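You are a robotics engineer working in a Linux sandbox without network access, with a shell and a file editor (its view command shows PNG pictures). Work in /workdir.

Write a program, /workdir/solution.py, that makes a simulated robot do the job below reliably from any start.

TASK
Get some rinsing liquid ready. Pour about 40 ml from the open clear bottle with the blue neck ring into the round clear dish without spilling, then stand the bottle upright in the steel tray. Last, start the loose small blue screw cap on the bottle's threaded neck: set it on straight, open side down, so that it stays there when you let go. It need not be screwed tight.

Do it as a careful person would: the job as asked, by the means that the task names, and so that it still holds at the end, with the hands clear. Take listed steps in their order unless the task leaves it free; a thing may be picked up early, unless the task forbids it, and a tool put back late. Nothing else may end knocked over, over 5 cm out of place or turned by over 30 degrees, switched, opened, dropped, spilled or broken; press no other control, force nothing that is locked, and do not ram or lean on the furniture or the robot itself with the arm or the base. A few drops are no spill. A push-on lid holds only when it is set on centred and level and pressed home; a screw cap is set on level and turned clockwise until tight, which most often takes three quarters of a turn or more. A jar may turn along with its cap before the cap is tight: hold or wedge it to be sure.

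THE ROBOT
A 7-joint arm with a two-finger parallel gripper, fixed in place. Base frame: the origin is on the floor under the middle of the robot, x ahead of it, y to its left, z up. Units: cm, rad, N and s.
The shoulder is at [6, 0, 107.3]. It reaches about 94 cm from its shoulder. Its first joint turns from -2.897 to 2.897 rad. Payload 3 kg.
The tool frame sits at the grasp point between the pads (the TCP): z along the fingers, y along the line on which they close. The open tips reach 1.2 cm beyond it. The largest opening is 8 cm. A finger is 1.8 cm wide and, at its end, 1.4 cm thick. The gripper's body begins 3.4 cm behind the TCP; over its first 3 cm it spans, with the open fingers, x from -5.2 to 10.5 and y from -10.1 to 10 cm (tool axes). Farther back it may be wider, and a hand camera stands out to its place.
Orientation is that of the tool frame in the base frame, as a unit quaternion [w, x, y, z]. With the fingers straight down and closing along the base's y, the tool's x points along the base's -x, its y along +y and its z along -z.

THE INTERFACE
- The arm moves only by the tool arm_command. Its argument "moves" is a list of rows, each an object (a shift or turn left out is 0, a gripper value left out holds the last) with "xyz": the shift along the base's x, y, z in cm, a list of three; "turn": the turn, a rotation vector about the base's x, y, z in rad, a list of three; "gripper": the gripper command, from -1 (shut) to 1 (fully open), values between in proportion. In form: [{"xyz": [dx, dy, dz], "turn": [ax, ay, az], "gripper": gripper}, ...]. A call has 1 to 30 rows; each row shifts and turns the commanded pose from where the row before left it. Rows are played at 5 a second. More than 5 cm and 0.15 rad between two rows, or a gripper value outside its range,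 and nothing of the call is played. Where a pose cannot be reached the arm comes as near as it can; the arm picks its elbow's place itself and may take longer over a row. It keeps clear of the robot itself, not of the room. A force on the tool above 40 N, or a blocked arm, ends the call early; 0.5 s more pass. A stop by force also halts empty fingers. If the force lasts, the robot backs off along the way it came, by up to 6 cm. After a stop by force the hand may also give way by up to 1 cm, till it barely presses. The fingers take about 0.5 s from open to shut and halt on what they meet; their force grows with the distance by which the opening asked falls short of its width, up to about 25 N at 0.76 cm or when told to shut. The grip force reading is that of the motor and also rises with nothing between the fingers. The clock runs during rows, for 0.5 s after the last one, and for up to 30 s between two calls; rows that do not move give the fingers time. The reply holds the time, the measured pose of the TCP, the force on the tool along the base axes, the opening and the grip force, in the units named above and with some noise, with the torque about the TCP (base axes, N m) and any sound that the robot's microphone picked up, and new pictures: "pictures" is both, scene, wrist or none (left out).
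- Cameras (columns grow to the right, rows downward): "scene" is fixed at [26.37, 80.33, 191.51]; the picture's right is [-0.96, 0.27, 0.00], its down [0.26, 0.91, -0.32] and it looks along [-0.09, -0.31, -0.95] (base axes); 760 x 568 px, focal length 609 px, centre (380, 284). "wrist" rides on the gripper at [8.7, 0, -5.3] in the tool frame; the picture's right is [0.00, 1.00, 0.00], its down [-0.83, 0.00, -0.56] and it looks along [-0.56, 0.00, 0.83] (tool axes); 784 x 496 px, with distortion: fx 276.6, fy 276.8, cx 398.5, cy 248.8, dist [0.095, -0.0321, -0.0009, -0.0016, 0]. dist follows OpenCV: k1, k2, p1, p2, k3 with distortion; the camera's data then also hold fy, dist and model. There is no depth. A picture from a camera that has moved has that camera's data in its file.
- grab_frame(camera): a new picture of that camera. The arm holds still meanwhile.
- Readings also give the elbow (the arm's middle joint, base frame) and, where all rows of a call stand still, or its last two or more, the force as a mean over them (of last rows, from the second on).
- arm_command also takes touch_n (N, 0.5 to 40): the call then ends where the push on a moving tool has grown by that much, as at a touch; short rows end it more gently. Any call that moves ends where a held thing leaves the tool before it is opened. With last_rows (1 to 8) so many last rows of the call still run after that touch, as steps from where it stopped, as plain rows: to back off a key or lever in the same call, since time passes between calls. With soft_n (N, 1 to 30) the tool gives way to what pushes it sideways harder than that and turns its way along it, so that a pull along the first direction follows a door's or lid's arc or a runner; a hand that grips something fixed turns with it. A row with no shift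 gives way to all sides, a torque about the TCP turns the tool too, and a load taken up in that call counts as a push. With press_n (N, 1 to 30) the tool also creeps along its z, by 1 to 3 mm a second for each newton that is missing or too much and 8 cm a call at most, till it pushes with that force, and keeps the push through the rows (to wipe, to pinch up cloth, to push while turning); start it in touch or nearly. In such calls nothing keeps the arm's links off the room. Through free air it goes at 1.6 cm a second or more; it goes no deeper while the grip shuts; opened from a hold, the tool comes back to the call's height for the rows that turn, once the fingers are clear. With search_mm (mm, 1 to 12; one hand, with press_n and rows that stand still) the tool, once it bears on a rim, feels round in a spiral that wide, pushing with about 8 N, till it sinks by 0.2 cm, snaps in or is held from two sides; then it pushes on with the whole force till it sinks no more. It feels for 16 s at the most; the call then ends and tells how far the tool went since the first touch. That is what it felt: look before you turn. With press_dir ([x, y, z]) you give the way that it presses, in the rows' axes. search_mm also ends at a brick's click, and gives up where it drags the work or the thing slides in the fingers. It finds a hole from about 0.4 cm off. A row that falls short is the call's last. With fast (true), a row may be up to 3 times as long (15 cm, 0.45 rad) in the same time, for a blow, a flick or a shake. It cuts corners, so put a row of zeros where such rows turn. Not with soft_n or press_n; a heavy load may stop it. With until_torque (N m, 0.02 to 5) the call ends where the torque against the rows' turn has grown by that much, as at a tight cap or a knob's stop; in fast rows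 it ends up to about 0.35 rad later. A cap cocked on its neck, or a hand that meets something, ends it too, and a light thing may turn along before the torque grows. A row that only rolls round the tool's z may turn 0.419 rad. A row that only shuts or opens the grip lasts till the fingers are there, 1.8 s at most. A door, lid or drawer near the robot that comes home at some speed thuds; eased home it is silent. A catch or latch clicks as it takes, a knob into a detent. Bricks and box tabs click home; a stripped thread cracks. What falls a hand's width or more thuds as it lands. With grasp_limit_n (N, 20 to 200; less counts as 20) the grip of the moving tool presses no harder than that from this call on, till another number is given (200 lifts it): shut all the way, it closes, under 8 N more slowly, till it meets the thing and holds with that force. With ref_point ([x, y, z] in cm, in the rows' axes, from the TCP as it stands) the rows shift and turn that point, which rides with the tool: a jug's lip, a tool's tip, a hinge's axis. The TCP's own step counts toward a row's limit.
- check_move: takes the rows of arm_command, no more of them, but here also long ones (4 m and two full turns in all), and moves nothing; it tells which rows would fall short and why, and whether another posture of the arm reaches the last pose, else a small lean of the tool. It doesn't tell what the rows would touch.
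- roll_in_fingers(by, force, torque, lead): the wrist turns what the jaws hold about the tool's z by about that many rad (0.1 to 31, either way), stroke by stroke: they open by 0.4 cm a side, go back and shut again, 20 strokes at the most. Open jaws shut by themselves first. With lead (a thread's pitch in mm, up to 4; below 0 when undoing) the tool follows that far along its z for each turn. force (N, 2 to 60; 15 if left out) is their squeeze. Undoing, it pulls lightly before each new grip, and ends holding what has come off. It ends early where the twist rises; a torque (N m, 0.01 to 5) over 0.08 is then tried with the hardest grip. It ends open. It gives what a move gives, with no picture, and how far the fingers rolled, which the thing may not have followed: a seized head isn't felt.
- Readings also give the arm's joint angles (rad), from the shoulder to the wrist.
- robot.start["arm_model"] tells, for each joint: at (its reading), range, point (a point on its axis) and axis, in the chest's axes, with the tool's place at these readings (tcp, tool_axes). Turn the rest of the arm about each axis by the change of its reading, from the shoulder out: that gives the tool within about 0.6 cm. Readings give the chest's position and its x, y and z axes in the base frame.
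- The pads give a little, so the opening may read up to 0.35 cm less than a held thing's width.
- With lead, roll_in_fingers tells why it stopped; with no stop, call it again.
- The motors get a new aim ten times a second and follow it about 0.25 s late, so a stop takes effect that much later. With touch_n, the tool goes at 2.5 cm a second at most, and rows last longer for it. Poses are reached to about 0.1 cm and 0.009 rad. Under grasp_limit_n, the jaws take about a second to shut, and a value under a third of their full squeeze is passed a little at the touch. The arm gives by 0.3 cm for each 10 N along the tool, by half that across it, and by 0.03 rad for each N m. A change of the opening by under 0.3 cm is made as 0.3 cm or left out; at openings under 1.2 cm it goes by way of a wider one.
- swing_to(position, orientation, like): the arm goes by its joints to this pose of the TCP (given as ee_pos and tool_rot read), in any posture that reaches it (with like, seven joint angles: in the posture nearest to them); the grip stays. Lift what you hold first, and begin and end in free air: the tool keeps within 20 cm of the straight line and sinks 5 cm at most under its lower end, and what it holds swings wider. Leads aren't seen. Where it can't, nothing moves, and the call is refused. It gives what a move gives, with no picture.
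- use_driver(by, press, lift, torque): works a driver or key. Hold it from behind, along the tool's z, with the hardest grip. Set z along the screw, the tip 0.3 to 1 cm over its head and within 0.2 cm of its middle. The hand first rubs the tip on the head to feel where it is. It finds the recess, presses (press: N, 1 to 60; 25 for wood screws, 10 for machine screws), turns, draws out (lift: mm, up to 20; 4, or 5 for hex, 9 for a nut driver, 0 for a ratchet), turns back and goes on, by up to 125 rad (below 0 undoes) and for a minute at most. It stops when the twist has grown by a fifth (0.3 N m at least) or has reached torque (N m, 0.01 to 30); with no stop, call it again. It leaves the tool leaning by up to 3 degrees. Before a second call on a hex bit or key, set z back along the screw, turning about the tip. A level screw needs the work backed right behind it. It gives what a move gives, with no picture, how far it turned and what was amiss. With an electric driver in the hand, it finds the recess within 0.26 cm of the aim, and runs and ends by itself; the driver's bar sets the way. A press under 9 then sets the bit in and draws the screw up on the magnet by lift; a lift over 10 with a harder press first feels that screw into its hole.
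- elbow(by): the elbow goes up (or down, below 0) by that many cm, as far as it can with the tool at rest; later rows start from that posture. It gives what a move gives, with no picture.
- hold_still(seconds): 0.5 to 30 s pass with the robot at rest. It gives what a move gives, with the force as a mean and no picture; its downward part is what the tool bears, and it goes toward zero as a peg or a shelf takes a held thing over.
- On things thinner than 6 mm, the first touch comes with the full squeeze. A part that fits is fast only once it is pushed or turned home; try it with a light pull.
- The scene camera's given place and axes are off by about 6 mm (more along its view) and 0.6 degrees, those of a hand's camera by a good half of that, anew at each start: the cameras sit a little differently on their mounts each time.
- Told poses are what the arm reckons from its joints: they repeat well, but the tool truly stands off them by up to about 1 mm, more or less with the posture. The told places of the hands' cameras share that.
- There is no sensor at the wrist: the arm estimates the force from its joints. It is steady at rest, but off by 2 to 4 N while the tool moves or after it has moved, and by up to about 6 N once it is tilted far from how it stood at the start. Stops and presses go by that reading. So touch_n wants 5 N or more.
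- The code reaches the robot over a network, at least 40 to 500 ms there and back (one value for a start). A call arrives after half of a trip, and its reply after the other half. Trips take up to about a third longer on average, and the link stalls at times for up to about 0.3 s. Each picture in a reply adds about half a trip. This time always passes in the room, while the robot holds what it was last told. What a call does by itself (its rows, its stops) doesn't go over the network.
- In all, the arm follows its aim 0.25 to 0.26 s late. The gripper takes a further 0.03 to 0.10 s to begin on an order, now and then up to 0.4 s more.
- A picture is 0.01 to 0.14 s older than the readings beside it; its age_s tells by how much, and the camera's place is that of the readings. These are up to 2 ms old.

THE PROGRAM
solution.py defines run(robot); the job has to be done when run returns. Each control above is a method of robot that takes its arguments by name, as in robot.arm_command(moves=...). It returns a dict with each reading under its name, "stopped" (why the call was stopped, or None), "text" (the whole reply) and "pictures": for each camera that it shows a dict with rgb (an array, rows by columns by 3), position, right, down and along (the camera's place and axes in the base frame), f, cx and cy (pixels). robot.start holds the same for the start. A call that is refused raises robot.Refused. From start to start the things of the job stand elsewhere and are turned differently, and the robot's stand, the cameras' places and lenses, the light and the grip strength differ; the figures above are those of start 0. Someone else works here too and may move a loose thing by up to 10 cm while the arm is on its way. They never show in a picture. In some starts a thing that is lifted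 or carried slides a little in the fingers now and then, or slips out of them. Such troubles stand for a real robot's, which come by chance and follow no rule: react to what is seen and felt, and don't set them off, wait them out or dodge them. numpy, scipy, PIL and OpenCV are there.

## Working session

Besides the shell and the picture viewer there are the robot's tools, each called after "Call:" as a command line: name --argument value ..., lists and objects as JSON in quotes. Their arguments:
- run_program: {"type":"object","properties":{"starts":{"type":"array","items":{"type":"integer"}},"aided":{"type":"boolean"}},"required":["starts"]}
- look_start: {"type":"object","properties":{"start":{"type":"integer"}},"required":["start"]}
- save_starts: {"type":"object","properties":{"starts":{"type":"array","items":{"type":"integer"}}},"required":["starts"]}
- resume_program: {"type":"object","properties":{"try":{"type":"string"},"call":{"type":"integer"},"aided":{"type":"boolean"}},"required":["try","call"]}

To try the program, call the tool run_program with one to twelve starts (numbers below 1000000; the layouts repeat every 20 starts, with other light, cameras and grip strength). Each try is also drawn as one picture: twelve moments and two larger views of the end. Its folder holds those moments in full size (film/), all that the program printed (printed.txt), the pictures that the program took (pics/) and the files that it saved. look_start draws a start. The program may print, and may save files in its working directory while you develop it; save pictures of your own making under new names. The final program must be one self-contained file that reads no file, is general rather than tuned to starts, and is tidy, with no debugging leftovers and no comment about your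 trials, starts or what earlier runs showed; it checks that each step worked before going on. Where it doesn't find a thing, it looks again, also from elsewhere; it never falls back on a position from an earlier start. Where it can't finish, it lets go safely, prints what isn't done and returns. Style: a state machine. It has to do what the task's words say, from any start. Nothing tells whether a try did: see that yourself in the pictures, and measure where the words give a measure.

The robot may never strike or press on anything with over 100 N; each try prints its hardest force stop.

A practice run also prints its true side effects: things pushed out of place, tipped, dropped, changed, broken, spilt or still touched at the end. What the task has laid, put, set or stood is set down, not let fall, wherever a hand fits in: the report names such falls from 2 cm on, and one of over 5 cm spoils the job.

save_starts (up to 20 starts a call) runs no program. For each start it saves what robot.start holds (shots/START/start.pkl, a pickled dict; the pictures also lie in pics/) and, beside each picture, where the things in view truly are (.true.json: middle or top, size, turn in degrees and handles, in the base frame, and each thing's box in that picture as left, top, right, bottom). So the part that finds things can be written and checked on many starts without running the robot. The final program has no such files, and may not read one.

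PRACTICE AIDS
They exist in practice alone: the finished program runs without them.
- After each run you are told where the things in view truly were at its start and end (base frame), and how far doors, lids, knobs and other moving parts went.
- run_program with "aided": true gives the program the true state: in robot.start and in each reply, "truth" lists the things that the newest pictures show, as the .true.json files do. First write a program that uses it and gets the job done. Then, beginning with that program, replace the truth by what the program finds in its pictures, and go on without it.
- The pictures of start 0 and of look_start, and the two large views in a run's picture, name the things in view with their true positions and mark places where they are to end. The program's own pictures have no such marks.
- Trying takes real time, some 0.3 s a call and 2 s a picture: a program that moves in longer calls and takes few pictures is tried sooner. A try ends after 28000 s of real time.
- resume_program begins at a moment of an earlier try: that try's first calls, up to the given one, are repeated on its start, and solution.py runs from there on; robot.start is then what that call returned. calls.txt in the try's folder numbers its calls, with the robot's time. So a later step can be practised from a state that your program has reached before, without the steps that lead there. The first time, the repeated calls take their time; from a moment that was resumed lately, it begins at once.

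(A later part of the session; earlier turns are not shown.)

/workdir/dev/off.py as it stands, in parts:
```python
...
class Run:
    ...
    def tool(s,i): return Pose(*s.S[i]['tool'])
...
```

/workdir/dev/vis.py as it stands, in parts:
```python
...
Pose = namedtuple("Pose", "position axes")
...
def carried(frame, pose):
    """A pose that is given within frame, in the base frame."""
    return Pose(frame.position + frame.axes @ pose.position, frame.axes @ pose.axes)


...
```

Call:
run_program --starts '[0,1,2,4,5]' --aided true

```text
start 0: the program ran to its end; ended at 30 s after 21 calls; force stops 0; side effects: none; picture: runs/012_start0/film.png
truly, at the start (base frame, cm): alcohol bottle middle [26.5, 78.0, 93.4], turned -134.0 degrees; rinsing dish middle [44.3, 67.2, 88.0], turned -74.0 degrees; steel parts tray top [-1.6, 65.6, 86.3], turned 97.0 degrees; lid middle [12.0, 65.0, 86.8], turned 0.0 degrees
truly, at the end (base frame, cm): alcohol bottle middle [26.5, 78.0, 93.4], turned -134.0 degrees; rinsing dish middle [44.3, 67.2, 88.0], turned -74.0 degrees; steel parts tray top [-1.6, 65.6, 86.3], turned 97.0 degrees; lid middle [12.0, 65.0, 86.8], turned 0.0 degrees
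trouble: it found no way there; nothing moved
trouble: it found no way there; nothing moved
trouble: it found no way there; nothing moved
trouble: it found no way there; nothing moved
trouble: it found no way there; nothing moved
trouble: it found no way there; nothing moved
trouble: it found no way there; nothing moved
trouble: it found no way there; nothing moved
trouble: it found no way there; nothing moved
trouble: it found no way there; nothing moved
29 s: give_up
NOT done: pour 40 ml into the dish
NOT done: stand the bottle in the tray
NOT done: start the cap on the neck

start 1: the program ran to its end; ended at 137 s after 84 calls; force stops 0; side effects: none; picture: runs/012_start1/film.png
truly, at the start (base frame, cm): alcohol bottle middle [43.9, 50.8, 93.4], turned -153.0 degrees; rinsing dish middle [55.6, 60.9, 88.0], turned -102.0 degrees; steel parts tray top [12.3, 65.2, 86.3], turned 14.0 degrees; lid middle [12.0, 55.0, 86.8], turned 0.0 degrees; steel parts tray middle [12.3, 65.2, 87.1], turned 16.0 degrees; marker pen middle [-5.5, 73.5, 86.9], turned 4.0 degrees; green circuit board middle [10.0, 76.0, 86.7], turned 5.0 degrees; aluminium work block middle [-5.0, 81.0, 87.0], turned 20.0 degrees; wire splice middle [23.0, 75.5, 86.3], turned -5.0 degrees
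truly, at the end (base frame, cm): alcohol bottle middle [13.9, 65.4, 93.8], turned -140.0 degrees; rinsing dish middle [55.6, 60.9, 88.0], turned -102.0 degrees; lid middle [13.9, 65.4, 101.0], turned 22.0 degrees; steel parts tray middle [12.3, 65.2, 87.1], turned 16.0 degrees; green circuit board middle [10.0, 76.0, 86.7], turned 5.0 degrees; wire splice middle [23.0, 75.5, 86.3], turned -5.0 degrees; marker pen middle [-5.5, 73.5, 86.9], turned 4.0 degrees; blue circuit board middle [10.0, 87.0, 86.7], turned 12.0 degrees; aluminium work block middle [-5.0, 81.0, 87.0], turned 20.0 degrees; red circuit board middle [21.0, 90.0, 86.7], turned -8.0 degrees; precision screwdriver middle [38.5, 82.1, 86.8], turned -104.0 degrees; precision screwdriver middle [-1.7, 88.5, 86.8], turned -66.0 degrees; cell charger button middle [12.8, 97.5, 88.2], slid to -0.0 (shut 0.0, open 0.2); insulating tape middle [33.0, 92.0, 86.9], turned 0.0 degrees
truly, parts that move: cell tester button slides from 0 (shut) to 2 (open) mm: -0 at the start, -0 to -0 on the way, -0 at the end; hot air gun switch turns from -12 (shut) to 12 (open) degrees: -12 at the start, -12 to -12 on the way, -12 at the end; alcohol spray bottle trigger turns from 0 (shut) to 20 (open) degrees: -0 at the start, -0 to -0 on the way, -0 at the end; cell charger button slides from 0 (shut) to 2 (open) mm: -0 at the start, -0 to -0 on the way, -0 at the end
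DOSE tilt 84.49 from 7.30 got 5.96 bias 0.07
DOSE tilt 85.75 from 5.96 got 5.28 bias -0.08
STANDING poured 43.3
try [0. 0.] [ 0.074 -0.009 -0.535] [1.1, 0.4, 1.9]
cap on neck [-0.108 -0.014 -0.148] Sighting(foot=array([ 13.847,  65.344, 100.222]), yaw=None, score=np.float64(0.6944444444444444))
done: start the cap on the neck

start 2: the program ran to its end; ended at 291 s after 188 calls; force stops 0; side effects: none; picture: runs/012_start2/film.png
truly, at the start (base frame, cm): alcohol bottle middle [21.5, 57.6, 93.4], turned -85.0 degrees; rinsing dish middle [35.3, 57.3, 88.0], turned 81.0 degrees; steel parts tray top [14.6, 69.9, 86.3], turned 15.0 degrees; lid middle [7.0, 60.0, 86.8], turned 0.0 degrees; steel parts tray middle [14.6, 69.9, 87.1], turned 17.0 degrees
truly, at the end (base frame, cm): alcohol bottle middle [14.6, 69.9, 93.8], turned -86.0 degrees; rinsing dish middle [35.3, 57.3, 88.0], turned 81.0 degrees; lid middle [14.6, 69.9, 101.0], turned 7.0 degrees; steel parts tray middle [14.6, 69.9, 87.1], turned 17.0 degrees; wire splice middle [18.0, 80.5, 86.3], turned -5.0 degrees; green circuit board middle [5.0, 81.0, 86.7], turned 5.0 degrees; blue circuit board middle [5.0, 92.0, 86.7], turned 12.0 degrees; red circuit board middle [16.0, 95.0, 86.7], turned -8.0 degrees; marker pen middle [-10.5, 78.5, 86.9], turned 4.0 degrees; aluminium work block middle [-10.0, 86.0, 87.0], turned 20.0 degrees; cell charger button middle [7.8, 102.5, 88.2], slid to -0.0 (shut 0.0, open 0.2); precision screwdriver middle [-6.7, 93.5, 86.8], turned -66.0 degrees
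truly, parts that move: cell tester button slides from 0 (shut) to 2 (open) mm: -0 at the start, -0 to -0 on the way, -0 at the end; cell charger button slides from 0 (shut) to 2 (open) mm: -0 at the start, -0 to -0 on the way, -0 at the end
the bottle has slid by 0.08 cm
STANDING poured 0.0
the bottle has slid by 0.05 cm
STANDING poured 33.1
DOSE tilt 84.92 from 7.28 got 5.78 bias 0.01
the bottle has slid by 0.04 cm
STANDING poured 34.8
DOSE tilt 85.60 from 5.78 got 5.64 bias 0.82
DOSE tilt 86.11 from 5.64 got 5.14 bias 0.01
STANDING poured 45.0
try [0. 0.] [-0.019 -0.024 -0.503] [2.0, -0.6, 1.3]
cap on neck [ 0.012 -0.021 -0.153] Sighting(foot=array([ 14.632,  69.989, 100.316]), yaw=None, score=np.float64(0.9305555555555556))
done: start the cap on the neck

start 4: the program ran to its end; ended at 22 s after 21 calls; force stops 0; side effects: none; picture: runs/012_start4/film.png
truly, at the start (base frame, cm): alcohol bottle middle [16.0, 70.5, 93.4], turned 170.0 degrees; rinsing dish middle [37.3, 69.0, 88.0], turned 149.0 degrees; steel parts tray top [1.8, 68.6, 86.3], turned 3.0 degrees; lid middle [7.0, 60.0, 86.8], turned 0.0 degrees
truly, at the end (base frame, cm): alcohol bottle middle [16.0, 70.5, 93.4], turned 170.0 degrees; rinsing dish middle [37.3, 69.0, 88.0], turned 149.0 degrees; steel parts tray top [1.8, 68.6, 86.3], turned 3.0 degrees; lid middle [7.0, 60.0, 86.8], turned 0.0 degrees
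trouble: it found no way there; nothing moved
trouble: it found no way there; nothing moved
trouble: it found no way there; nothing moved
trouble: it found no way there; nothing moved
trouble: it found no way there; nothing moved
trouble: it found no way there; nothing moved
trouble: it found no way there; nothing moved
trouble: it found no way there; nothing moved
trouble: it found no way there; nothing moved
trouble: it found no way there; nothing moved
22 s: give_up
NOT done: pour 40 ml into the dish
NOT done: stand the bottle in the tray
NOT done: start the cap on the neck

start 5: the program ran to its end; ended at 273 s after 164 calls; force stops 0; side effects: none; picture: runs/012_start5/film.png
truly, at the start (base frame, cm): alcohol bottle middle [24.2, 73.8, 93.4], turned 51.0 degrees; rinsing dish middle [52.5, 67.3, 88.0], turned 122.0 degrees; steel parts tray top [1.3, 65.0, 86.3], turned -66.0 degrees; lid middle [12.0, 60.0, 86.8], turned 0.0 degrees; steel parts tray middle [1.3, 65.0, 87.1], turned -64.0 degrees
truly, at the end (base frame, cm): alcohol bottle middle [1.1, 65.3, 93.8], turned 49.0 degrees; rinsing dish middle [52.5, 67.3, 88.0], turned 122.0 degrees; lid middle [1.1, 65.3, 101.0], turned 19.0 degrees; steel parts tray middle [1.3, 65.0, 87.1], turned -64.0 degrees; marker pen middle [-5.5, 78.5, 86.9], turned 4.0 degrees; green circuit board middle [10.0, 81.0, 86.7], turned 5.0 degrees; aluminium work block middle [-5.0, 86.0, 87.0], turned 20.0 degrees; wire splice middle [23.0, 80.5, 86.3], turned -5.0 degrees; precision screwdriver middle [-1.7, 93.5, 86.8], turned -66.0 degrees; blue circuit board middle [10.0, 92.0, 86.7], turned 12.0 degrees
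truly, parts that move: cell charger button slides from 0 (shut) to 2 (open) mm: -0 at the start, -0 to -0 on the way, -0 at the end; cell tester button slides from 0 (shut) to 2 (open) mm: -0 at the start, -0 to -0 on the way, -0 at the end; alcohol spray bottle trigger turns from 0 (shut) to 20 (open) degrees: -0 at the start, -0 to -0 on the way, -0 at the end
the bottle has slid by 0.05 cm
the bottle has slid by 0.07 cm
DOSE tilt 84.38 from 7.32 got 6.08 bias 0.28
the bottle has slid by 0.09 cm
the bottle has slid by 0.06 cm
STANDING poured 26.8
the bottle has slid by 0.11 cm
DOSE tilt 85.73 from 6.08 got 5.48 bias 0.41
the bottle has slid by 0.26 cm
the bottle has slid by 0.56 cm
STANDING poured 38.7
try [0. 0.] [ 0.029  0.006 -0.56 ] [-0.9, 2.2, -0.1]
** MOVED bottle (array([ 0.9, 65. , 93.8]), 158) -> [ 1.1 65.2 93.8] call 159 tilt 1
cap on neck [ 0.047  0.196 -0.109] Sighting(foot=array([  1.16 ,  65.257, 100.266]), yaw=None, score=np.float64(0.9305555555555556))
done: start the cap on the neck
```

```bash
cd /workdir/runs; head -12 012_start0/full.txt; head -12 012_start4/full.txt; grep -v "see " 012_start2/full.txt | cut -c1-150 | head -120
```

```text
0 s: survey
    see bottle [27.78 78.73 86.  ] score 0.83 err [1.28 0.73 0.  ] [0. 0. 0. 0. 0. 0.]
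    see cap [13.365 65.844 86.   ] score 1.00 err [1.365 0.844 0.   ] 
    see dish [45.615 67.984 86.   ] score 0.99 err [1.315 0.784 0.   ] 
    see tray [-0.121 66.487 86.   ] score 0.98 err [1.479 0.887 0.   ] 
0 s: view_bottle
    side -1.0 [0.5, 0.47, 0.5]
    side 1.0 [0.39, 0.47, 0.42]
  trouble: it found no way there; nothing moved
5 s: recover
5 s: view_bottle
    side -1.0 [0.5, 0.47, 0.5]
0 s: survey
    see bottle [16.747 71.633 86.   ] score 0.82 err [0.747 1.133 0.   ] [0. 0. 0. 0. 0. 0.]
    see cap [ 7.787 61.297 86.   ] score 0.94 err [0.787 1.297 0.   ] 
    see dish [38.049 70.328 86.   ] score 0.99 err [0.749 1.328 0.   ] 
    see tray [ 2.667 69.945 86.   ] score 0.98 err [0.867 1.345 0.   ] 
0 s: view_bottle
    side -1.0 [0.32, 0.44, 0.5]
    side 1.0 [0.49, 0.44, 0.42]
  trouble: it found no way there; nothing moved
4 s: recover
4 s: view_bottle
    side -1.0 [0.32, 0.44, 0.5]
0 s: survey
0 s: view_bottle
    side -1.0 [0.5, 0.44, 0.5]
    side 1.0 [0.4, 0.46, 0.48]
15 s: grasp_bottle
    level 7.32 clear 0.88
    level 7.30 clear 0.95
    level 7.26 clear 0.88
    ring in hand [-8.003 -0.072  0.047] shift [0. 0. 0.] px 0.00 5.41 20.7
    level 7.28 clear 0.82
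28 s: judge_amount
  0.0 ml poured so far
28 s: pour
    ring in hand [-8.006 -0.069  0.047] shift [-0.003  0.003  0.001] px 0.18 5.41 20.9
    ring in hand [-7.995 -0.066  0.035] shift [ 0.008  0.006 -0.012] px 0.27 5.41 21.7
    ring in hand [-7.981 -0.035  0.116] shift [0.022 0.037 0.069] px 3.08 5.38 20.6
  the bottle has slid by 0.08 cm
35 s: regrip
    ring in hand [-7.984 -0.028  0.117] shift [-0.003  0.007  0.001] px 0.35 5.38 19.8
    ring in hand [-7.984 -0.031  0.117] shift [-0.003  0.005  0.002] px 0.23 5.38 20.5
    lowered to [ 0.007 -0.043 -0.008]
    level 7.28 clear 0.95
    STANDING poured 0.0
54 s: view_bottle
    side -1.0 [0.5, 0.44, 0.5]
    side 1.0 [0.39, 0.46, 0.48]
67 s: grasp_bottle
    level 7.26 clear 0.90
    level 7.30 clear 0.95
    level 7.26 clear 0.85
    ring in hand [-8.028 -0.021  0.023] shift [0. 0. 0.] px 0.00 5.38 21.0
    level 7.28 clear 0.86
80 s: judge_amount
  0.0 ml poured so far
80 s: pour
    ring in hand [-8.03  -0.021  0.026] shift [-0.002 -0.     0.003] px 0.00 5.38 20.8
    ring in hand [-8.027 -0.018  0.022] shift [ 0.     0.002 -0.001] px 0.12 5.38 21.0
    ring in hand [-8.033 -0.017  0.017] shift [-0.005  0.004 -0.006] px 0.40 5.38 21.2
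    ring in hand [-8.008  0.023  0.001] shift [ 0.02   0.044 -0.022] px 2.07 5.38 21.0
  the bottle has slid by 0.05 cm
103 s: regrip
    ring in hand [-8.01   0.025  0.005] shift [-0.002  0.002  0.004] px 0.07 5.38 20.8
    ring in hand [-8.016  0.024  0.012] shift [-0.008  0.001  0.011] px 0.06 5.38 20.7
    lowered to [0.081 0.072 0.009]
    level 5.72 clear 0.92
    STANDING poured 33.1
119 s: view_bottle
    side -1.0 [0.5, 0.44, 0.5]
    side 1.0 [0.4, 0.46, 0.48]
131 s: grasp_bottle
    level 5.80 clear 0.80
    level 5.76 clear 0.94
    level 5.78 clear 0.90
    ring in hand [-8.053 -0.053 -0.015] shift [0. 0. 0.] px 0.00 5.38 20.6
    level 5.78 clear 0.88
144 s: judge_amount
  31.9 ml poured so far
    DOSE tilt 84.92 from 7.28 got 5.78 bias 0.01
144 s: pour
    ring in hand [-8.056 -0.057 -0.014] shift [-0.002 -0.003  0.001] px 0.17 5.38 21.1
    ring in hand [-8.048 -0.055 -0.022] shift [ 0.005 -0.002 -0.007] px 0.09 5.38 20.4
    ring in hand [-8.053 -0.052 -0.025] shift [ 0.     0.002 -0.01 ] px 0.27 5.38 21.1
    ring in hand [-8.036 -0.027 -0.04 ] shift [ 0.017  0.026 -0.024] px 1.21 5.38 20.6
  the bottle has slid by 0.04 cm
168 s: regrip
    ring in hand [-8.034 -0.029 -0.042] shift [ 0.001 -0.002 -0.003] px 0.08 5.38 21.0
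    ring in hand [-8.043 -0.029 -0.034] shift [-0.007 -0.002  0.006] px 0.15 5.38 20.6
    lowered to [ 0.065 -0.052  0.017]
    level 5.64 clear 0.89
    STANDING poured 34.8
183 s: view_bottle
    side -1.0 [0.5, 0.44, 0.5]
    side 1.0 [0.4, 0.46, 0.48]
196 s: grasp_bottle
    level 5.60 clear 0.81
    level 5.62 clear 0.90
    level 5.66 clear 0.89
    ring in hand [-8.    -0.008 -0.06 ] shift [0. 0. 0.] px 0.00 5.38 20.8
    level 5.64 clear 0.90
209 s: judge_amount
  34.8 ml poured so far
    DOSE tilt 85.60 from 5.78 got 5.64 bias 0.82
209 s: pour
    ring in hand [-8.005 -0.01  -0.058] shift [-0.005 -0.002  0.003] px 0.15 5.38 20.9
    ring in hand [-7.998 -0.008 -0.064] shift [ 0.002  0.    -0.004] px 0.03 5.38 20.7
    ring in hand [-8.003 -0.011 -0.066] shift [-0.002 -0.002 -0.005] px 0.26 5.38 20.7
    ring in hand [-7.999 -0.009 -0.069] shift [ 0.001 -0.001 -0.009] px 0.19 5.38 20.1
    level 5.14 clear 0.87
232 s: judge_amount
  45.4 ml poured so far
    DOSE tilt 86.11 from 5.64 got 5.14 bias 0.01
232 s: stand_bottle
    ring in hand [-8.003 -0.008 -0.065] shift [-0.003 -0.    -0.005] px 0.22 5.38 20.8
    ring in hand [-8.002 -0.011 -0.065] shift [-0.002 -0.002 -0.005] px 0.22 5.38 20.9
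    ring in hand [-8.002 -0.012 -0.066] shift [-0.002 -0.003 -0.006] px 0.26 5.38 20.9
    lowered to [-0.074  0.156  0.047]
    level 5.16 clear 0.69
    STANDING poured 45.0
250 s: check_tray
    in tray at [-0.035  0.045  0.497]
252 s: view_cap
    cap plan [0.5   0.246 1.571]
255 s: grasp_cap
    cap in hand [-0.014  0.     1.517] (array([-0.07 , -0.008,  1.483]), array([399.144, 359.845])) 2.9 18.5
267 s: view_neck
    cap in hand [-0.014  0.     1.517] (array([-0.089,  0.002,  1.499]), array([399.462, 359.764])) 2.9 17.7
    cap in hand [-0.014  0.     1.517] (array([-0.09 , -0.007,  1.631]), array([399.196, 356.256])) 2.9 18.2
    cap in hand [-0.014  0.     1.517] (array([-0.058, -0.002,  1.605]), array([399.397, 356.317])) 2.9 17.9
276 s: set_cap
    try [0. 0.] [-0.019 -0.024 -0.503] [2.0, -0.6, 1.3]
    pressed [ 0.012 -0.    -0.903] [1.8, -0.3, 9.3]
    turned [ 0.078 -0.004 -0.953] [2.1, -0.2, 7.6] [-0.15, 0.18, -0.03]
289 s: check_cap
    cap on neck [ 0.012 -0.021 -0.153] Sighting(foot=array([ 14.632,  69.989, 100.316]), yaw=None, score=np.float64(0.9305555555555556))
done: pour 40 ml into the dish
done: stand the bottle in the tray
done: start the cap on the neck
```

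```bash
cd /workdir/runs; grep -v "see " 012_start5/full.txt | cut -c1-170; grep -E "ring in|cap in" 012_start1/full.txt
```

```text
0 s: survey
0 s: view_bottle
    side -1.0 [0.5, 0.48, 0.5]
    side 1.0 [0.5, 0.44, 0.27]
16 s: grasp_bottle
    level 7.64 clear 0.74
    level 7.30 clear 0.80
    level 7.28 clear 0.85
    ring in hand [-8.071  0.066 -0.007] shift [0. 0. 0.] px 0.00 5.52 39.0
    level 7.30 clear 0.82
30 s: judge_amount
  0.0 ml poured so far
30 s: pour
    ring in hand [-8.072  0.068 -0.005] shift [-0.001  0.002  0.001] px 0.06 5.52 39.2
    ring in hand [-8.067  0.068 -0.01 ] shift [ 0.004  0.001 -0.003] px 0.07 5.52 39.6
    ring in hand [-8.071  0.067 -0.007] shift [0.    0.001 0.   ] px 0.04 5.52 39.4
    ring in hand [-8.119  0.063 -0.01 ] shift [-0.048 -0.003 -0.003] px 1.63 5.46 37.2
  the bottle has slid by 0.05 cm
42 s: regrip
    ring in hand [-8.176  0.036  0.015] shift [-0.057 -0.027  0.024] px 1.59 5.37 34.0
  the bottle has slid by 0.07 cm
    ring in hand [-8.177  0.039  0.018] shift [-0.001  0.003  0.003] px 0.12 5.37 34.4
    ring in hand [-8.165  0.037  0.007] shift [ 0.011  0.001 -0.007] px 0.16 5.37 34.2
    lowered to [ 0.063 -0.066  0.015]
66 s: view_bottle
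    side -1.0 [0.5, 0.48, 0.5]
    side 1.0 [0.5, 0.44, 0.27]
79 s: grasp_bottle
    level 7.34 clear 0.58
    level 7.32 clear 0.74
    level 7.32 clear 0.85
    ring in hand [-7.998  0.105  0.05 ] shift [0. 0. 0.] px 0.00 5.52 38.9
    level 7.32 clear 0.82
92 s: judge_amount
  -0.4 ml poured so far
92 s: pour
    ring in hand [-7.985  0.102  0.035] shift [ 0.013 -0.004 -0.014] px 0.18 5.52 39.1
    ring in hand [-7.994  0.105  0.045] shift [ 0.004 -0.    -0.005] px 0.02 5.52 39.5
    ring in hand [-7.998  0.105  0.048] shift [-0.001 -0.    -0.002] px 0.07 5.52 39.3
    ring in hand [-7.987  0.103  0.032] shift [ 0.01  -0.002 -0.018] px 0.14 5.52 39.1
    ring in hand [-7.99   0.102  0.04 ] shift [ 0.008 -0.003 -0.01 ] px 0.14 5.52 39.2
    level 6.08 clear 0.76
121 s: judge_amount
  25.9 ml poured so far
    DOSE tilt 84.38 from 7.32 got 6.08 bias 0.28
121 s: pour
    ring in hand [-8.044  0.076 -0.016] shift [-0.046 -0.029 -0.065] px 3.38 5.49 38.9
  the bottle has slid by 0.09 cm
125 s: regrip
    ring in hand [-8.024  0.073 -0.029] shift [ 0.02  -0.003 -0.013] px 0.35 5.49 39.2
    ring in hand [-8.033  0.073 -0.019] shift [ 0.01  -0.003 -0.004] px 0.29 5.49 38.7
    ring in hand [-8.062  0.067 -0.069] shift [-0.018 -0.01  -0.054] px 1.98 5.43 37.1
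  the bottle has slid by 0.06 cm
    lowered to [-0.111 -0.043 -0.014]
    level 6.04 clear 0.86
    STANDING poured 26.8
150 s: view_bottle
    side -1.0 [0.5, 0.48, 0.5]
    side 1.0 [0.5, 0.44, 0.28]
162 s: grasp_bottle
    level 6.08 clear 0.81
    level 6.06 clear 0.92
    level 6.08 clear 0.82
    ring in hand [-8.091  0.038 -0.007] shift [0. 0. 0.] px 0.00 5.43 36.5
    level 6.10 clear 0.82
175 s: judge_amount
  25.9 ml poured so far
175 s: pour
    ring in hand [-8.095  0.038 -0.003] shift [-0.004  0.001  0.004] px 0.03 5.43 36.8
    ring in hand [-8.093  0.039 -0.004] shift [-0.002  0.002  0.003] px 0.07 5.43 36.6
    ring in hand [-8.094  0.047  0.106] shift [-0.003  0.009  0.113] px 2.78 5.4 35.0
  the bottle has slid by 0.11 cm
    ring in hand [-8.085  0.068  0.092] shift [ 0.009  0.021 -0.014] px 0.85 5.4 35.1
    ring in hand [-8.082  0.067  0.098] shift [ 0.013  0.02  -0.008] px 0.84 5.4 34.3
    level 5.48 clear 0.82
204 s: judge_amount
  38.7 ml poured so far
    DOSE tilt 85.73 from 6.08 got 5.48 bias 0.41
204 s: stand_bottle
    ring in hand [-8.081  0.068  0.097] shift [ 0.013  0.021 -0.009] px 0.86 5.4 34.9
    ring in hand [-8.078  0.069  0.096] shift [ 0.016  0.022 -0.01 ] px 0.91 5.4 35.2
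    ring in hand [-8.124  0.07   0.366] shift [-0.029  0.023  0.26 ] px 5.44 5.37 33.8
  the bottle has slid by 0.26 cm
    ring in hand [-8.683  0.072  0.324] shift [-0.559  0.002 -0.042] px 17.94 5.37 33.8
  the bottle has slid by 0.56 cm
    lowered to [-0.039  0.073  0.04 ]
    level 5.48 clear 0.87
    STANDING poured 38.7
227 s: check_tray
    in tray at [0.16  0.201 0.574]
230 s: view_cap
    cap plan [0.5   0.163 1.571]
232 s: grasp_cap
    cap in hand [-0.004  0.     1.514] (array([-0.064,  0.012,  1.414]), array([396.253, 365.346])) 2.91 19.2
246 s: view_neck
    cap in hand [-0.004  0.     1.514] (array([-0.081,  0.   ,  1.428]), array([395.949, 365.268])) 2.91 18.7
    cap in hand [-0.004  0.     1.514] (array([-0.105,  0.016,  1.443]), array([396.3  , 365.317])) 2.91 18.9
    cap in hand [-0.004  0.     1.514] (array([-0.036,  0.009,  1.402]), array([396.269, 365.245])) 2.91 18.7
255 s: set_cap
    try [0. 0.] [ 0.029  0.006 -0.56 ] [-0.9, 2.2, -0.1]
    pressed [-0.019  0.054 -1.07 ] [-0.7, -0.4, 3.8]
   ** MOVED bottle (array([ 0.9, 65. , 93.8]), 158) -> [ 1.1 65.2 93.8] call 159 tilt 1
    turned [ 0.039  0.031 -1.13 ] [-0.4, -0.7, 4.0] [-0.06, -0.06, -0.12]
270 s: check_cap
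    cap on neck [ 0.047  0.196 -0.109] Sighting(foot=array([  1.16 ,  65.257, 100.266]), yaw=None, score=np.float64(0.9305555555555556))
done: pour 40 ml into the dish
done: stand the bottle in the tray
done: start the cap on the neck
    ring in hand [-8.064  0.157 -0.006] shift [0. 0. 0.] px 0.00 5.5 28.2
    ring in hand [-8.062  0.155 -0.008] shift [ 0.002 -0.002 -0.002] px 0.08 5.5 27.7
    ring in hand [-8.069  0.156 -0.001] shift [-0.005 -0.     0.005] px 0.07 5.5 27.7
    ring in hand [-8.063  0.157 -0.011] shift [ 0.001  0.001 -0.005] px 0.09 5.5 28.0
    ring in hand [-8.065  0.155 -0.009] shift [-0.001 -0.001 -0.003] px 0.13 5.5 27.8
    ring in hand [-8.06   0.155 -0.016] shift [ 0.003 -0.001 -0.01 ] px 0.13 5.5 28.1
    ring in hand [-8.063  0.155 -0.011] shift [ 0.001 -0.002 -0.005] px 0.12 5.5 27.7
    ring in hand [-8.061  0.156 -0.012] shift [ 0.002 -0.001 -0.006] px 0.05 5.5 28.0
    ring in hand [-8.049  0.15  -0.027] shift [ 0.014 -0.007 -0.021] px 0.33 5.5 27.7
    ring in hand [-8.059  0.154 -0.014] shift [ 0.005 -0.003 -0.008] px 0.14 5.5 28.0
    ring in hand [-8.069  0.154 -0.005] shift [-0.005 -0.003  0.002] px 0.18 5.5 28.3
    cap in hand [0.03  0.    1.483] (array([-0.035,  0.096,  1.416]), array([393.597, 352.858])) 2.91 16.5
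    cap in hand [0.03  0.    1.483] (array([-0.082,  0.096,  1.456]), array([393.634, 352.695])) 2.91 17.2
    cap in hand [0.03  0.    1.483] (array([-0.053,  0.094,  1.428]), array([393.516, 352.831])) 2.91 17.2
    cap in hand [0.03  0.    1.483] (array([-0.037,  0.081,  1.406]), array([393.638, 353.082])) 2.91 17.0
```

```bash
cd /workdir/dev; cat > t13.py <<'E'
import pickle,sys,numpy as np
from vis import *
np.set_printoptions(precision=2,suppress=True,linewidth=170)
for run in sys.argv[1:]:
    L=pickle.load(open(f'/workdir/runs/{run}/log.pkl','rb')); print(run)
    for i,l in enumerate(L):
        s=l.get('state')
        if not s or s['carrying'] is None: continue
        nm={'bottle':'alcohol bottle','cap':'lid'}[s['carrying']]
        t=[t for t in l['truth'] if t['name']==nm]
        if not t: continue
        t=t[0]; tool=Pose(*s['tool']); b=carried(tool,Pose(*s['held']))
        print('  ',i,s['tag'],'true tilt',t.get('tilt'),'yaw',t['yaw'],'mine %.1f'%np.degrees(np.arccos(min(1,b.axes[2,2]))),'centre in tool',(np.array(t['centre'])-tool.position)@tool.axes,t['foot_top_z'])
E
python3 t13.py 012_start5 012_start2 | cut -c1-130; python3 - <<'E'
import pickle
L=pickle.load(open('/workdir/runs/012_start0/log.pkl','rb'))
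for l in L[:5]: print(l['tag'],l.get('kw'),l.get('joint angles'))
L=pickle.load(open('/workdir/runs/010_start20/log.pkl','rb'))
for l in L[:5]: print(l['tag'],l.get('kw'),l.get('joint angles'))
E
```

```text
012_start5
   18 grasp_bottle true tilt 0 yaw 51.0 mine 0.0 centre in tool [-0.7  -0.    0.08] [86.0, 100.8]
   20 pour true tilt 0 yaw 51.0 mine 0.0 centre in tool [-0.72  0.02  0.04] [88.8, 103.6]
   22 pour true tilt 0 yaw 44.0 mine 0.1 centre in tool [-0.68  0.08  0.03] [88.8, 103.6]
   24 pour true tilt 0 yaw 37.0 mine 0.1 centre in tool [-0.73 -0.02  0.14] [88.8, 103.6]
   26 pour true tilt 59 yaw 61.0 mine 59.8 centre in tool [-0.65  0.02  0.03] [90.2, 104.4]
   29 regrip true tilt 0 yaw 48.0 mine 0.1 centre in tool [-0.83 -0.02  0.13] [88.7, 103.6]
   31 regrip true tilt 0 yaw 55.0 mine 0.1 centre in tool [-0.81 -0.05  0.12] [88.8, 103.6]
   33 regrip true tilt 0 yaw 62.0 mine 0.1 centre in tool [-0.84  0.04  0.2 ] [88.8, 103.7]
   57 grasp_bottle true tilt 1 yaw 79.0 mine 0.0 centre in tool [-0.62  0.05  0.09] [86.0, 100.9]
   59 pour true tilt 1 yaw 79.0 mine 0.1 centre in tool [-0.61  0.    0.04] [88.8, 103.7]
   61 pour true tilt 0 yaw 71.0 mine 0.1 centre in tool [-0.59  0.03  0.08] [88.8, 103.6]
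   63 pour true tilt 1 yaw 64.0 mine 0.2 centre in tool [-0.59  0.    0.06] [88.8, 103.6]
   65 pour true tilt 60 yaw 78.0 mine 60.1 centre in tool [-0.51  0.02  0.  ] [90.4, 104.4]
   71 pour true tilt 1 yaw 64.0 mine 0.0 centre in tool [-0.58  0.04  0.09] [88.8, 103.7]
   73 pour true tilt 58 yaw 74.0 mine 59.9 centre in tool [-0.51  0.02  0.17] [90.0, 104.4]
   76 regrip true tilt 1 yaw 60.0 mine 0.2 centre in tool [-0.62  0.02  0.23] [88.7, 103.7]
   78 regrip true tilt 2 yaw 67.0 mine 0.2 centre in tool [-0.61 -0.03  0.18] [88.6, 103.7]
   80 regrip true tilt 2 yaw 71.0 mine 0.2 centre in tool [-0.64  0.01  0.12] [88.6, 103.6]
   104 grasp_bottle true tilt 0 yaw 71.0 mine 0.0 centre in tool [-0.72  0.08  0.05] [86.0, 100.8]
   106 pour true tilt 0 yaw 71.0 mine 0.1 centre in tool [-0.72  0.05 -0.01] [88.8, 103.6]
   108 pour true tilt 0 yaw 64.0 mine 0.1 centre in tool [-0.69  0.09  0.03] [88.8, 103.6]
   110 pour true tilt 0 yaw 54.0 mine 0.2 centre in tool [-0.71  0.05  0.09] [88.8, 103.6]
   112 pour true tilt 60 yaw 71.0 mine 59.9 centre in tool [-0.64  0.07  0.11] [90.2, 104.4]
   118 pour true tilt 0 yaw 54.0 mine 0.1 centre in tool [-0.74 -0.04  0.13] [88.8, 103.7]
   120 stand_bottle true tilt 0 yaw 54.0 mine 0.1 centre in tool [-0.71  0.05  0.08] [88.8, 103.6]
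   122 stand_bottle true tilt 0 yaw 62.0 mine 0.2 centre in tool [-0.69 -0.02  0.18] [88.8, 103.6]
   124 stand_bottle true tilt 1 yaw 66.0 mine 0.3 centre in tool [-0.72  0.05  0.29] [88.7, 103.7]
   126 stand_bottle true tilt 1 yaw 75.0 mine 0.2 centre in tool [-1.27 -0.03  0.26] [88.1, 103.0]
   144 grasp_cap true tilt 1 yaw 1.0 mine 0.0 centre in tool [ 0.01 -0.05  0.63] [86.1, 87.8]
   147 view_neck true tilt 1 yaw -4.0 mine 0.2 centre in tool [ 0.05 -0.04  0.6 ] [109.5, 111.2]
   149 view_neck true tilt 1 yaw -4.0 mine 0.2 centre in tool [-0.01 -0.01  0.63] [102.4, 104.1]
   151 view_neck true tilt 1 yaw 36.0 mine 0.2 centre in tool [ 0.02 -0.01  0.6 ] [102.3, 103.9]
   153 view_neck true tilt 1 yaw 76.0 mine 0.1 centre in tool [-0.03  0.04  0.61] [102.3, 104.0]
   157 set_cap true tilt 1 yaw 76.0 mine 0.1 centre in tool [-0.01  0.07  0.57] [100.8, 102.4]
012_start2
   17 grasp_bottle true tilt 1 yaw -85.0 mine 0.0 centre in tool [-0.66 -0.02  0.11] [86.0, 100.8]
   19 pour true tilt 1 yaw -85.0 mine 0.0 centre in tool [-0.63 -0.02  0.11] [88.8, 103.7]
   21 pour true tilt 1 yaw -97.0 mine 0.2 centre in tool [-0.63  0.05  0.05] [88.7, 103.6]
   23 pour true tilt 60 yaw -91.0 mine 59.9 centre in tool [-0.64  0.03  0.13] [90.5, 103.8]
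   26 regrip true tilt 0 yaw -99.0 mine 0.0 centre in tool [-0.63  0.05  0.21] [88.8, 103.6]
   28 regrip true tilt 0 yaw -87.0 mine 0.0 centre in tool [-0.68  0.02  0.14] [88.7, 103.5]
   52 grasp_bottle true tilt 0 yaw -87.0 mine 0.0 centre in tool [-0.68 -0.01  0.04] [86.0, 100.8]
   54 pour true tilt 0 yaw -87.0 mine 0.1 centre in tool [-0.73  0.02  0.03] [88.7, 103.6]
   56 pour true tilt 0 yaw -99.0 mine 0.1 centre in tool [-0.69  0.05  0.1 ] [88.7, 103.6]
   58 pour true tilt 60 yaw -91.0 mine 59.9 centre in tool [-0.63  0.08  0.05] [90.6, 103.9]
   64 pour true tilt 0 yaw -99.0 mine 0.1 centre in tool [-0.66  0.03  0.07] [88.8, 103.6]
   66 regrip true tilt 0 yaw -99.0 mine 0.1 centre in tool [-0.73  0.02  0.01] [88.7, 103.6]
   68 regrip true tilt 0 yaw -87.0 mine 0.2 centre in tool [-0.67  0.08  0.07] [88.7, 103.5]
   92 grasp_bottle true tilt 0 yaw -87.0 mine 0.0 centre in tool [-0.69  0.06  0.04] [86.0, 100.8]
   94 pour true tilt 0 yaw -87.0 mine 0.0 centre in tool [-0.73  0.09  0.08] [88.7, 103.6]
   96 pour true tilt 1 yaw -99.0 mine 0.1 centre in tool [-0.63 -0.03  0.01] [88.7, 103.6]
   98 pour true tilt 60 yaw -91.0 mine 59.8 centre in tool [-0.64  0.01  0.06] [90.5, 103.9]
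   104 pour true tilt 0 yaw -99.0 mine 0.0 centre in tool [-0.69 -0.02  0.06] [88.8, 103.6]
   106 regrip true tilt 0 yaw -99.0 mine 0.0 centre in tool [-0.66 -0.    0.09] [88.8, 103.6]
   108 regrip true tilt 0 yaw -87.0 mine 0.1 centre in tool [-0.69 -0.01  0.07] [88.8, 103.6]
   132 grasp_bottle true tilt 0 yaw -87.0 mine 0.0 centre in tool [-0.65  0.03 -0.04] [86.0, 100.8]
   134 pour true tilt 0 yaw -87.0 mine 0.0 centre in tool [-0.65  0.04 -0.  ] [88.8, 103.6]
   136 pour true tilt 0 yaw -99.0 mine 0.0 centre in tool [-0.65  0.02 -0.06] [88.8, 103.6]
   138 pour true tilt 60 yaw -91.0 mine 59.9 centre in tool [-0.65  0.06 -0.01] [90.7, 104.0]
   144 pour true tilt 0 yaw -99.0 mine 0.1 centre in tool [-0.65  0.02 -0.06] [88.8, 103.6]
   146 stand_bottle true tilt 0 yaw -99.0 mine 0.1 centre in tool [-0.62  0.08 -0.03] [88.7, 103.6]
   148 stand_bottle true tilt 0 yaw -89.0 mine 0.3 centre in tool [-0.62  0.02  0.04] [88.8, 103.6]
   150 stand_bottle true tilt 0 yaw -79.0 mine 0.0 centre in tool [-0.66  0.05 -0.05] [88.8, 103.6]
   168 grasp_cap true tilt 0 yaw 0.0 mine 0.0 centre in tool [-0.05  0.05  0.68] [86.1, 87.7]
   171 view_neck true tilt 1 yaw -21.0 mine 0.2 centre in tool [-0.05  0.04  0.7 ] [109.4, 111.0]
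   173 view_neck true tilt 1 yaw -21.0 mine 0.2 centre in tool [ 0.   -0.04  0.74] [102.4, 104.0]
   175 view_neck true tilt 0 yaw 24.0 mine 0.2 centre in tool [-0.03  0.03  0.81] [102.2, 103.8]
   177 view_neck true tilt 0 yaw 64.0 mine 0.0 centre in tool [-0.12  0.03  0.89] [102.1, 103.8]
   181 set_cap true tilt 0 yaw 64.0 mine 0.0 centre in tool [-0.13  0.08  0.88] [100.6, 102.2]
start None [0.916, -0.777, 0.733, 2.053, 0.494, 1.703, 1.557]
grab_frame:survey {'camera': 'scene'} None
arm_command:view_bottle {'moves': [{'gripper': 1.0}, {}, {}], 'pictures': 'none', 'grasp_limit_n': 200} [0.916, -0.777, 0.733, 2.053, 0.494, 1.703, 1.557]
arm_command:view_bottle {'moves': [{'gripper': 1.0}, {}, {}], 'pictures': 'none', 'grasp_limit_n': 200} [0.916, -0.777, 0.733, 2.053, 0.494, 1.703, 1.557]
arm_command:view_bottle {'moves': [{'gripper': 1.0}, {}, {}], 'pictures': 'none', 'grasp_limit_n': 200} [0.916, -0.777, 0.733, 2.053, 0.494, 1.703, 1.557]
start None [0.75, -0.579, 0.073, 2.236, 0.04, 1.484, 0.808]
grab_frame:survey {'camera': 'scene'} None
swing_to:view_bottle {'position': [33.31315772534218, 52.07752460332475, 123.8998142317554], 'orientation': [np.float64(-0.0859818612379773), np.float64(0.7420543084747239), np.float64(-0.6540370435725129), np.float64(0.11915564798648642)], 'like': [1.1400948154359336, 0.024796510046856346, 0.0390078583499973, 1.6458727058450933, -0.28764819386934604, 1.390487005384999, -0.477029555578248]} [0.984, 0.024, 0.199, 1.648, -0.295, 1.391, -0.471]
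swing_to:view_bottle {'position': [18.959532105488307, 76.28043821324525, 116.0], 'orientation': [np.float64(-0.0421788219396711), np.float64(0.9430891413344781), np.float64(0.13149381693328197), np.float64(0.302511478435273)], 'like': [1.5301896308718672, 0.6285930200937125, 0.0050157166999946125, 1.055745411690186, -0.615296387738692, 1.2969740107699979, -1.7620591111564958]} [1.513, 0.628, 0.031, 1.054, -0.63, 1.302, -1.758]
grab_frame:view_bottle {'camera': 'wrist'} None
```

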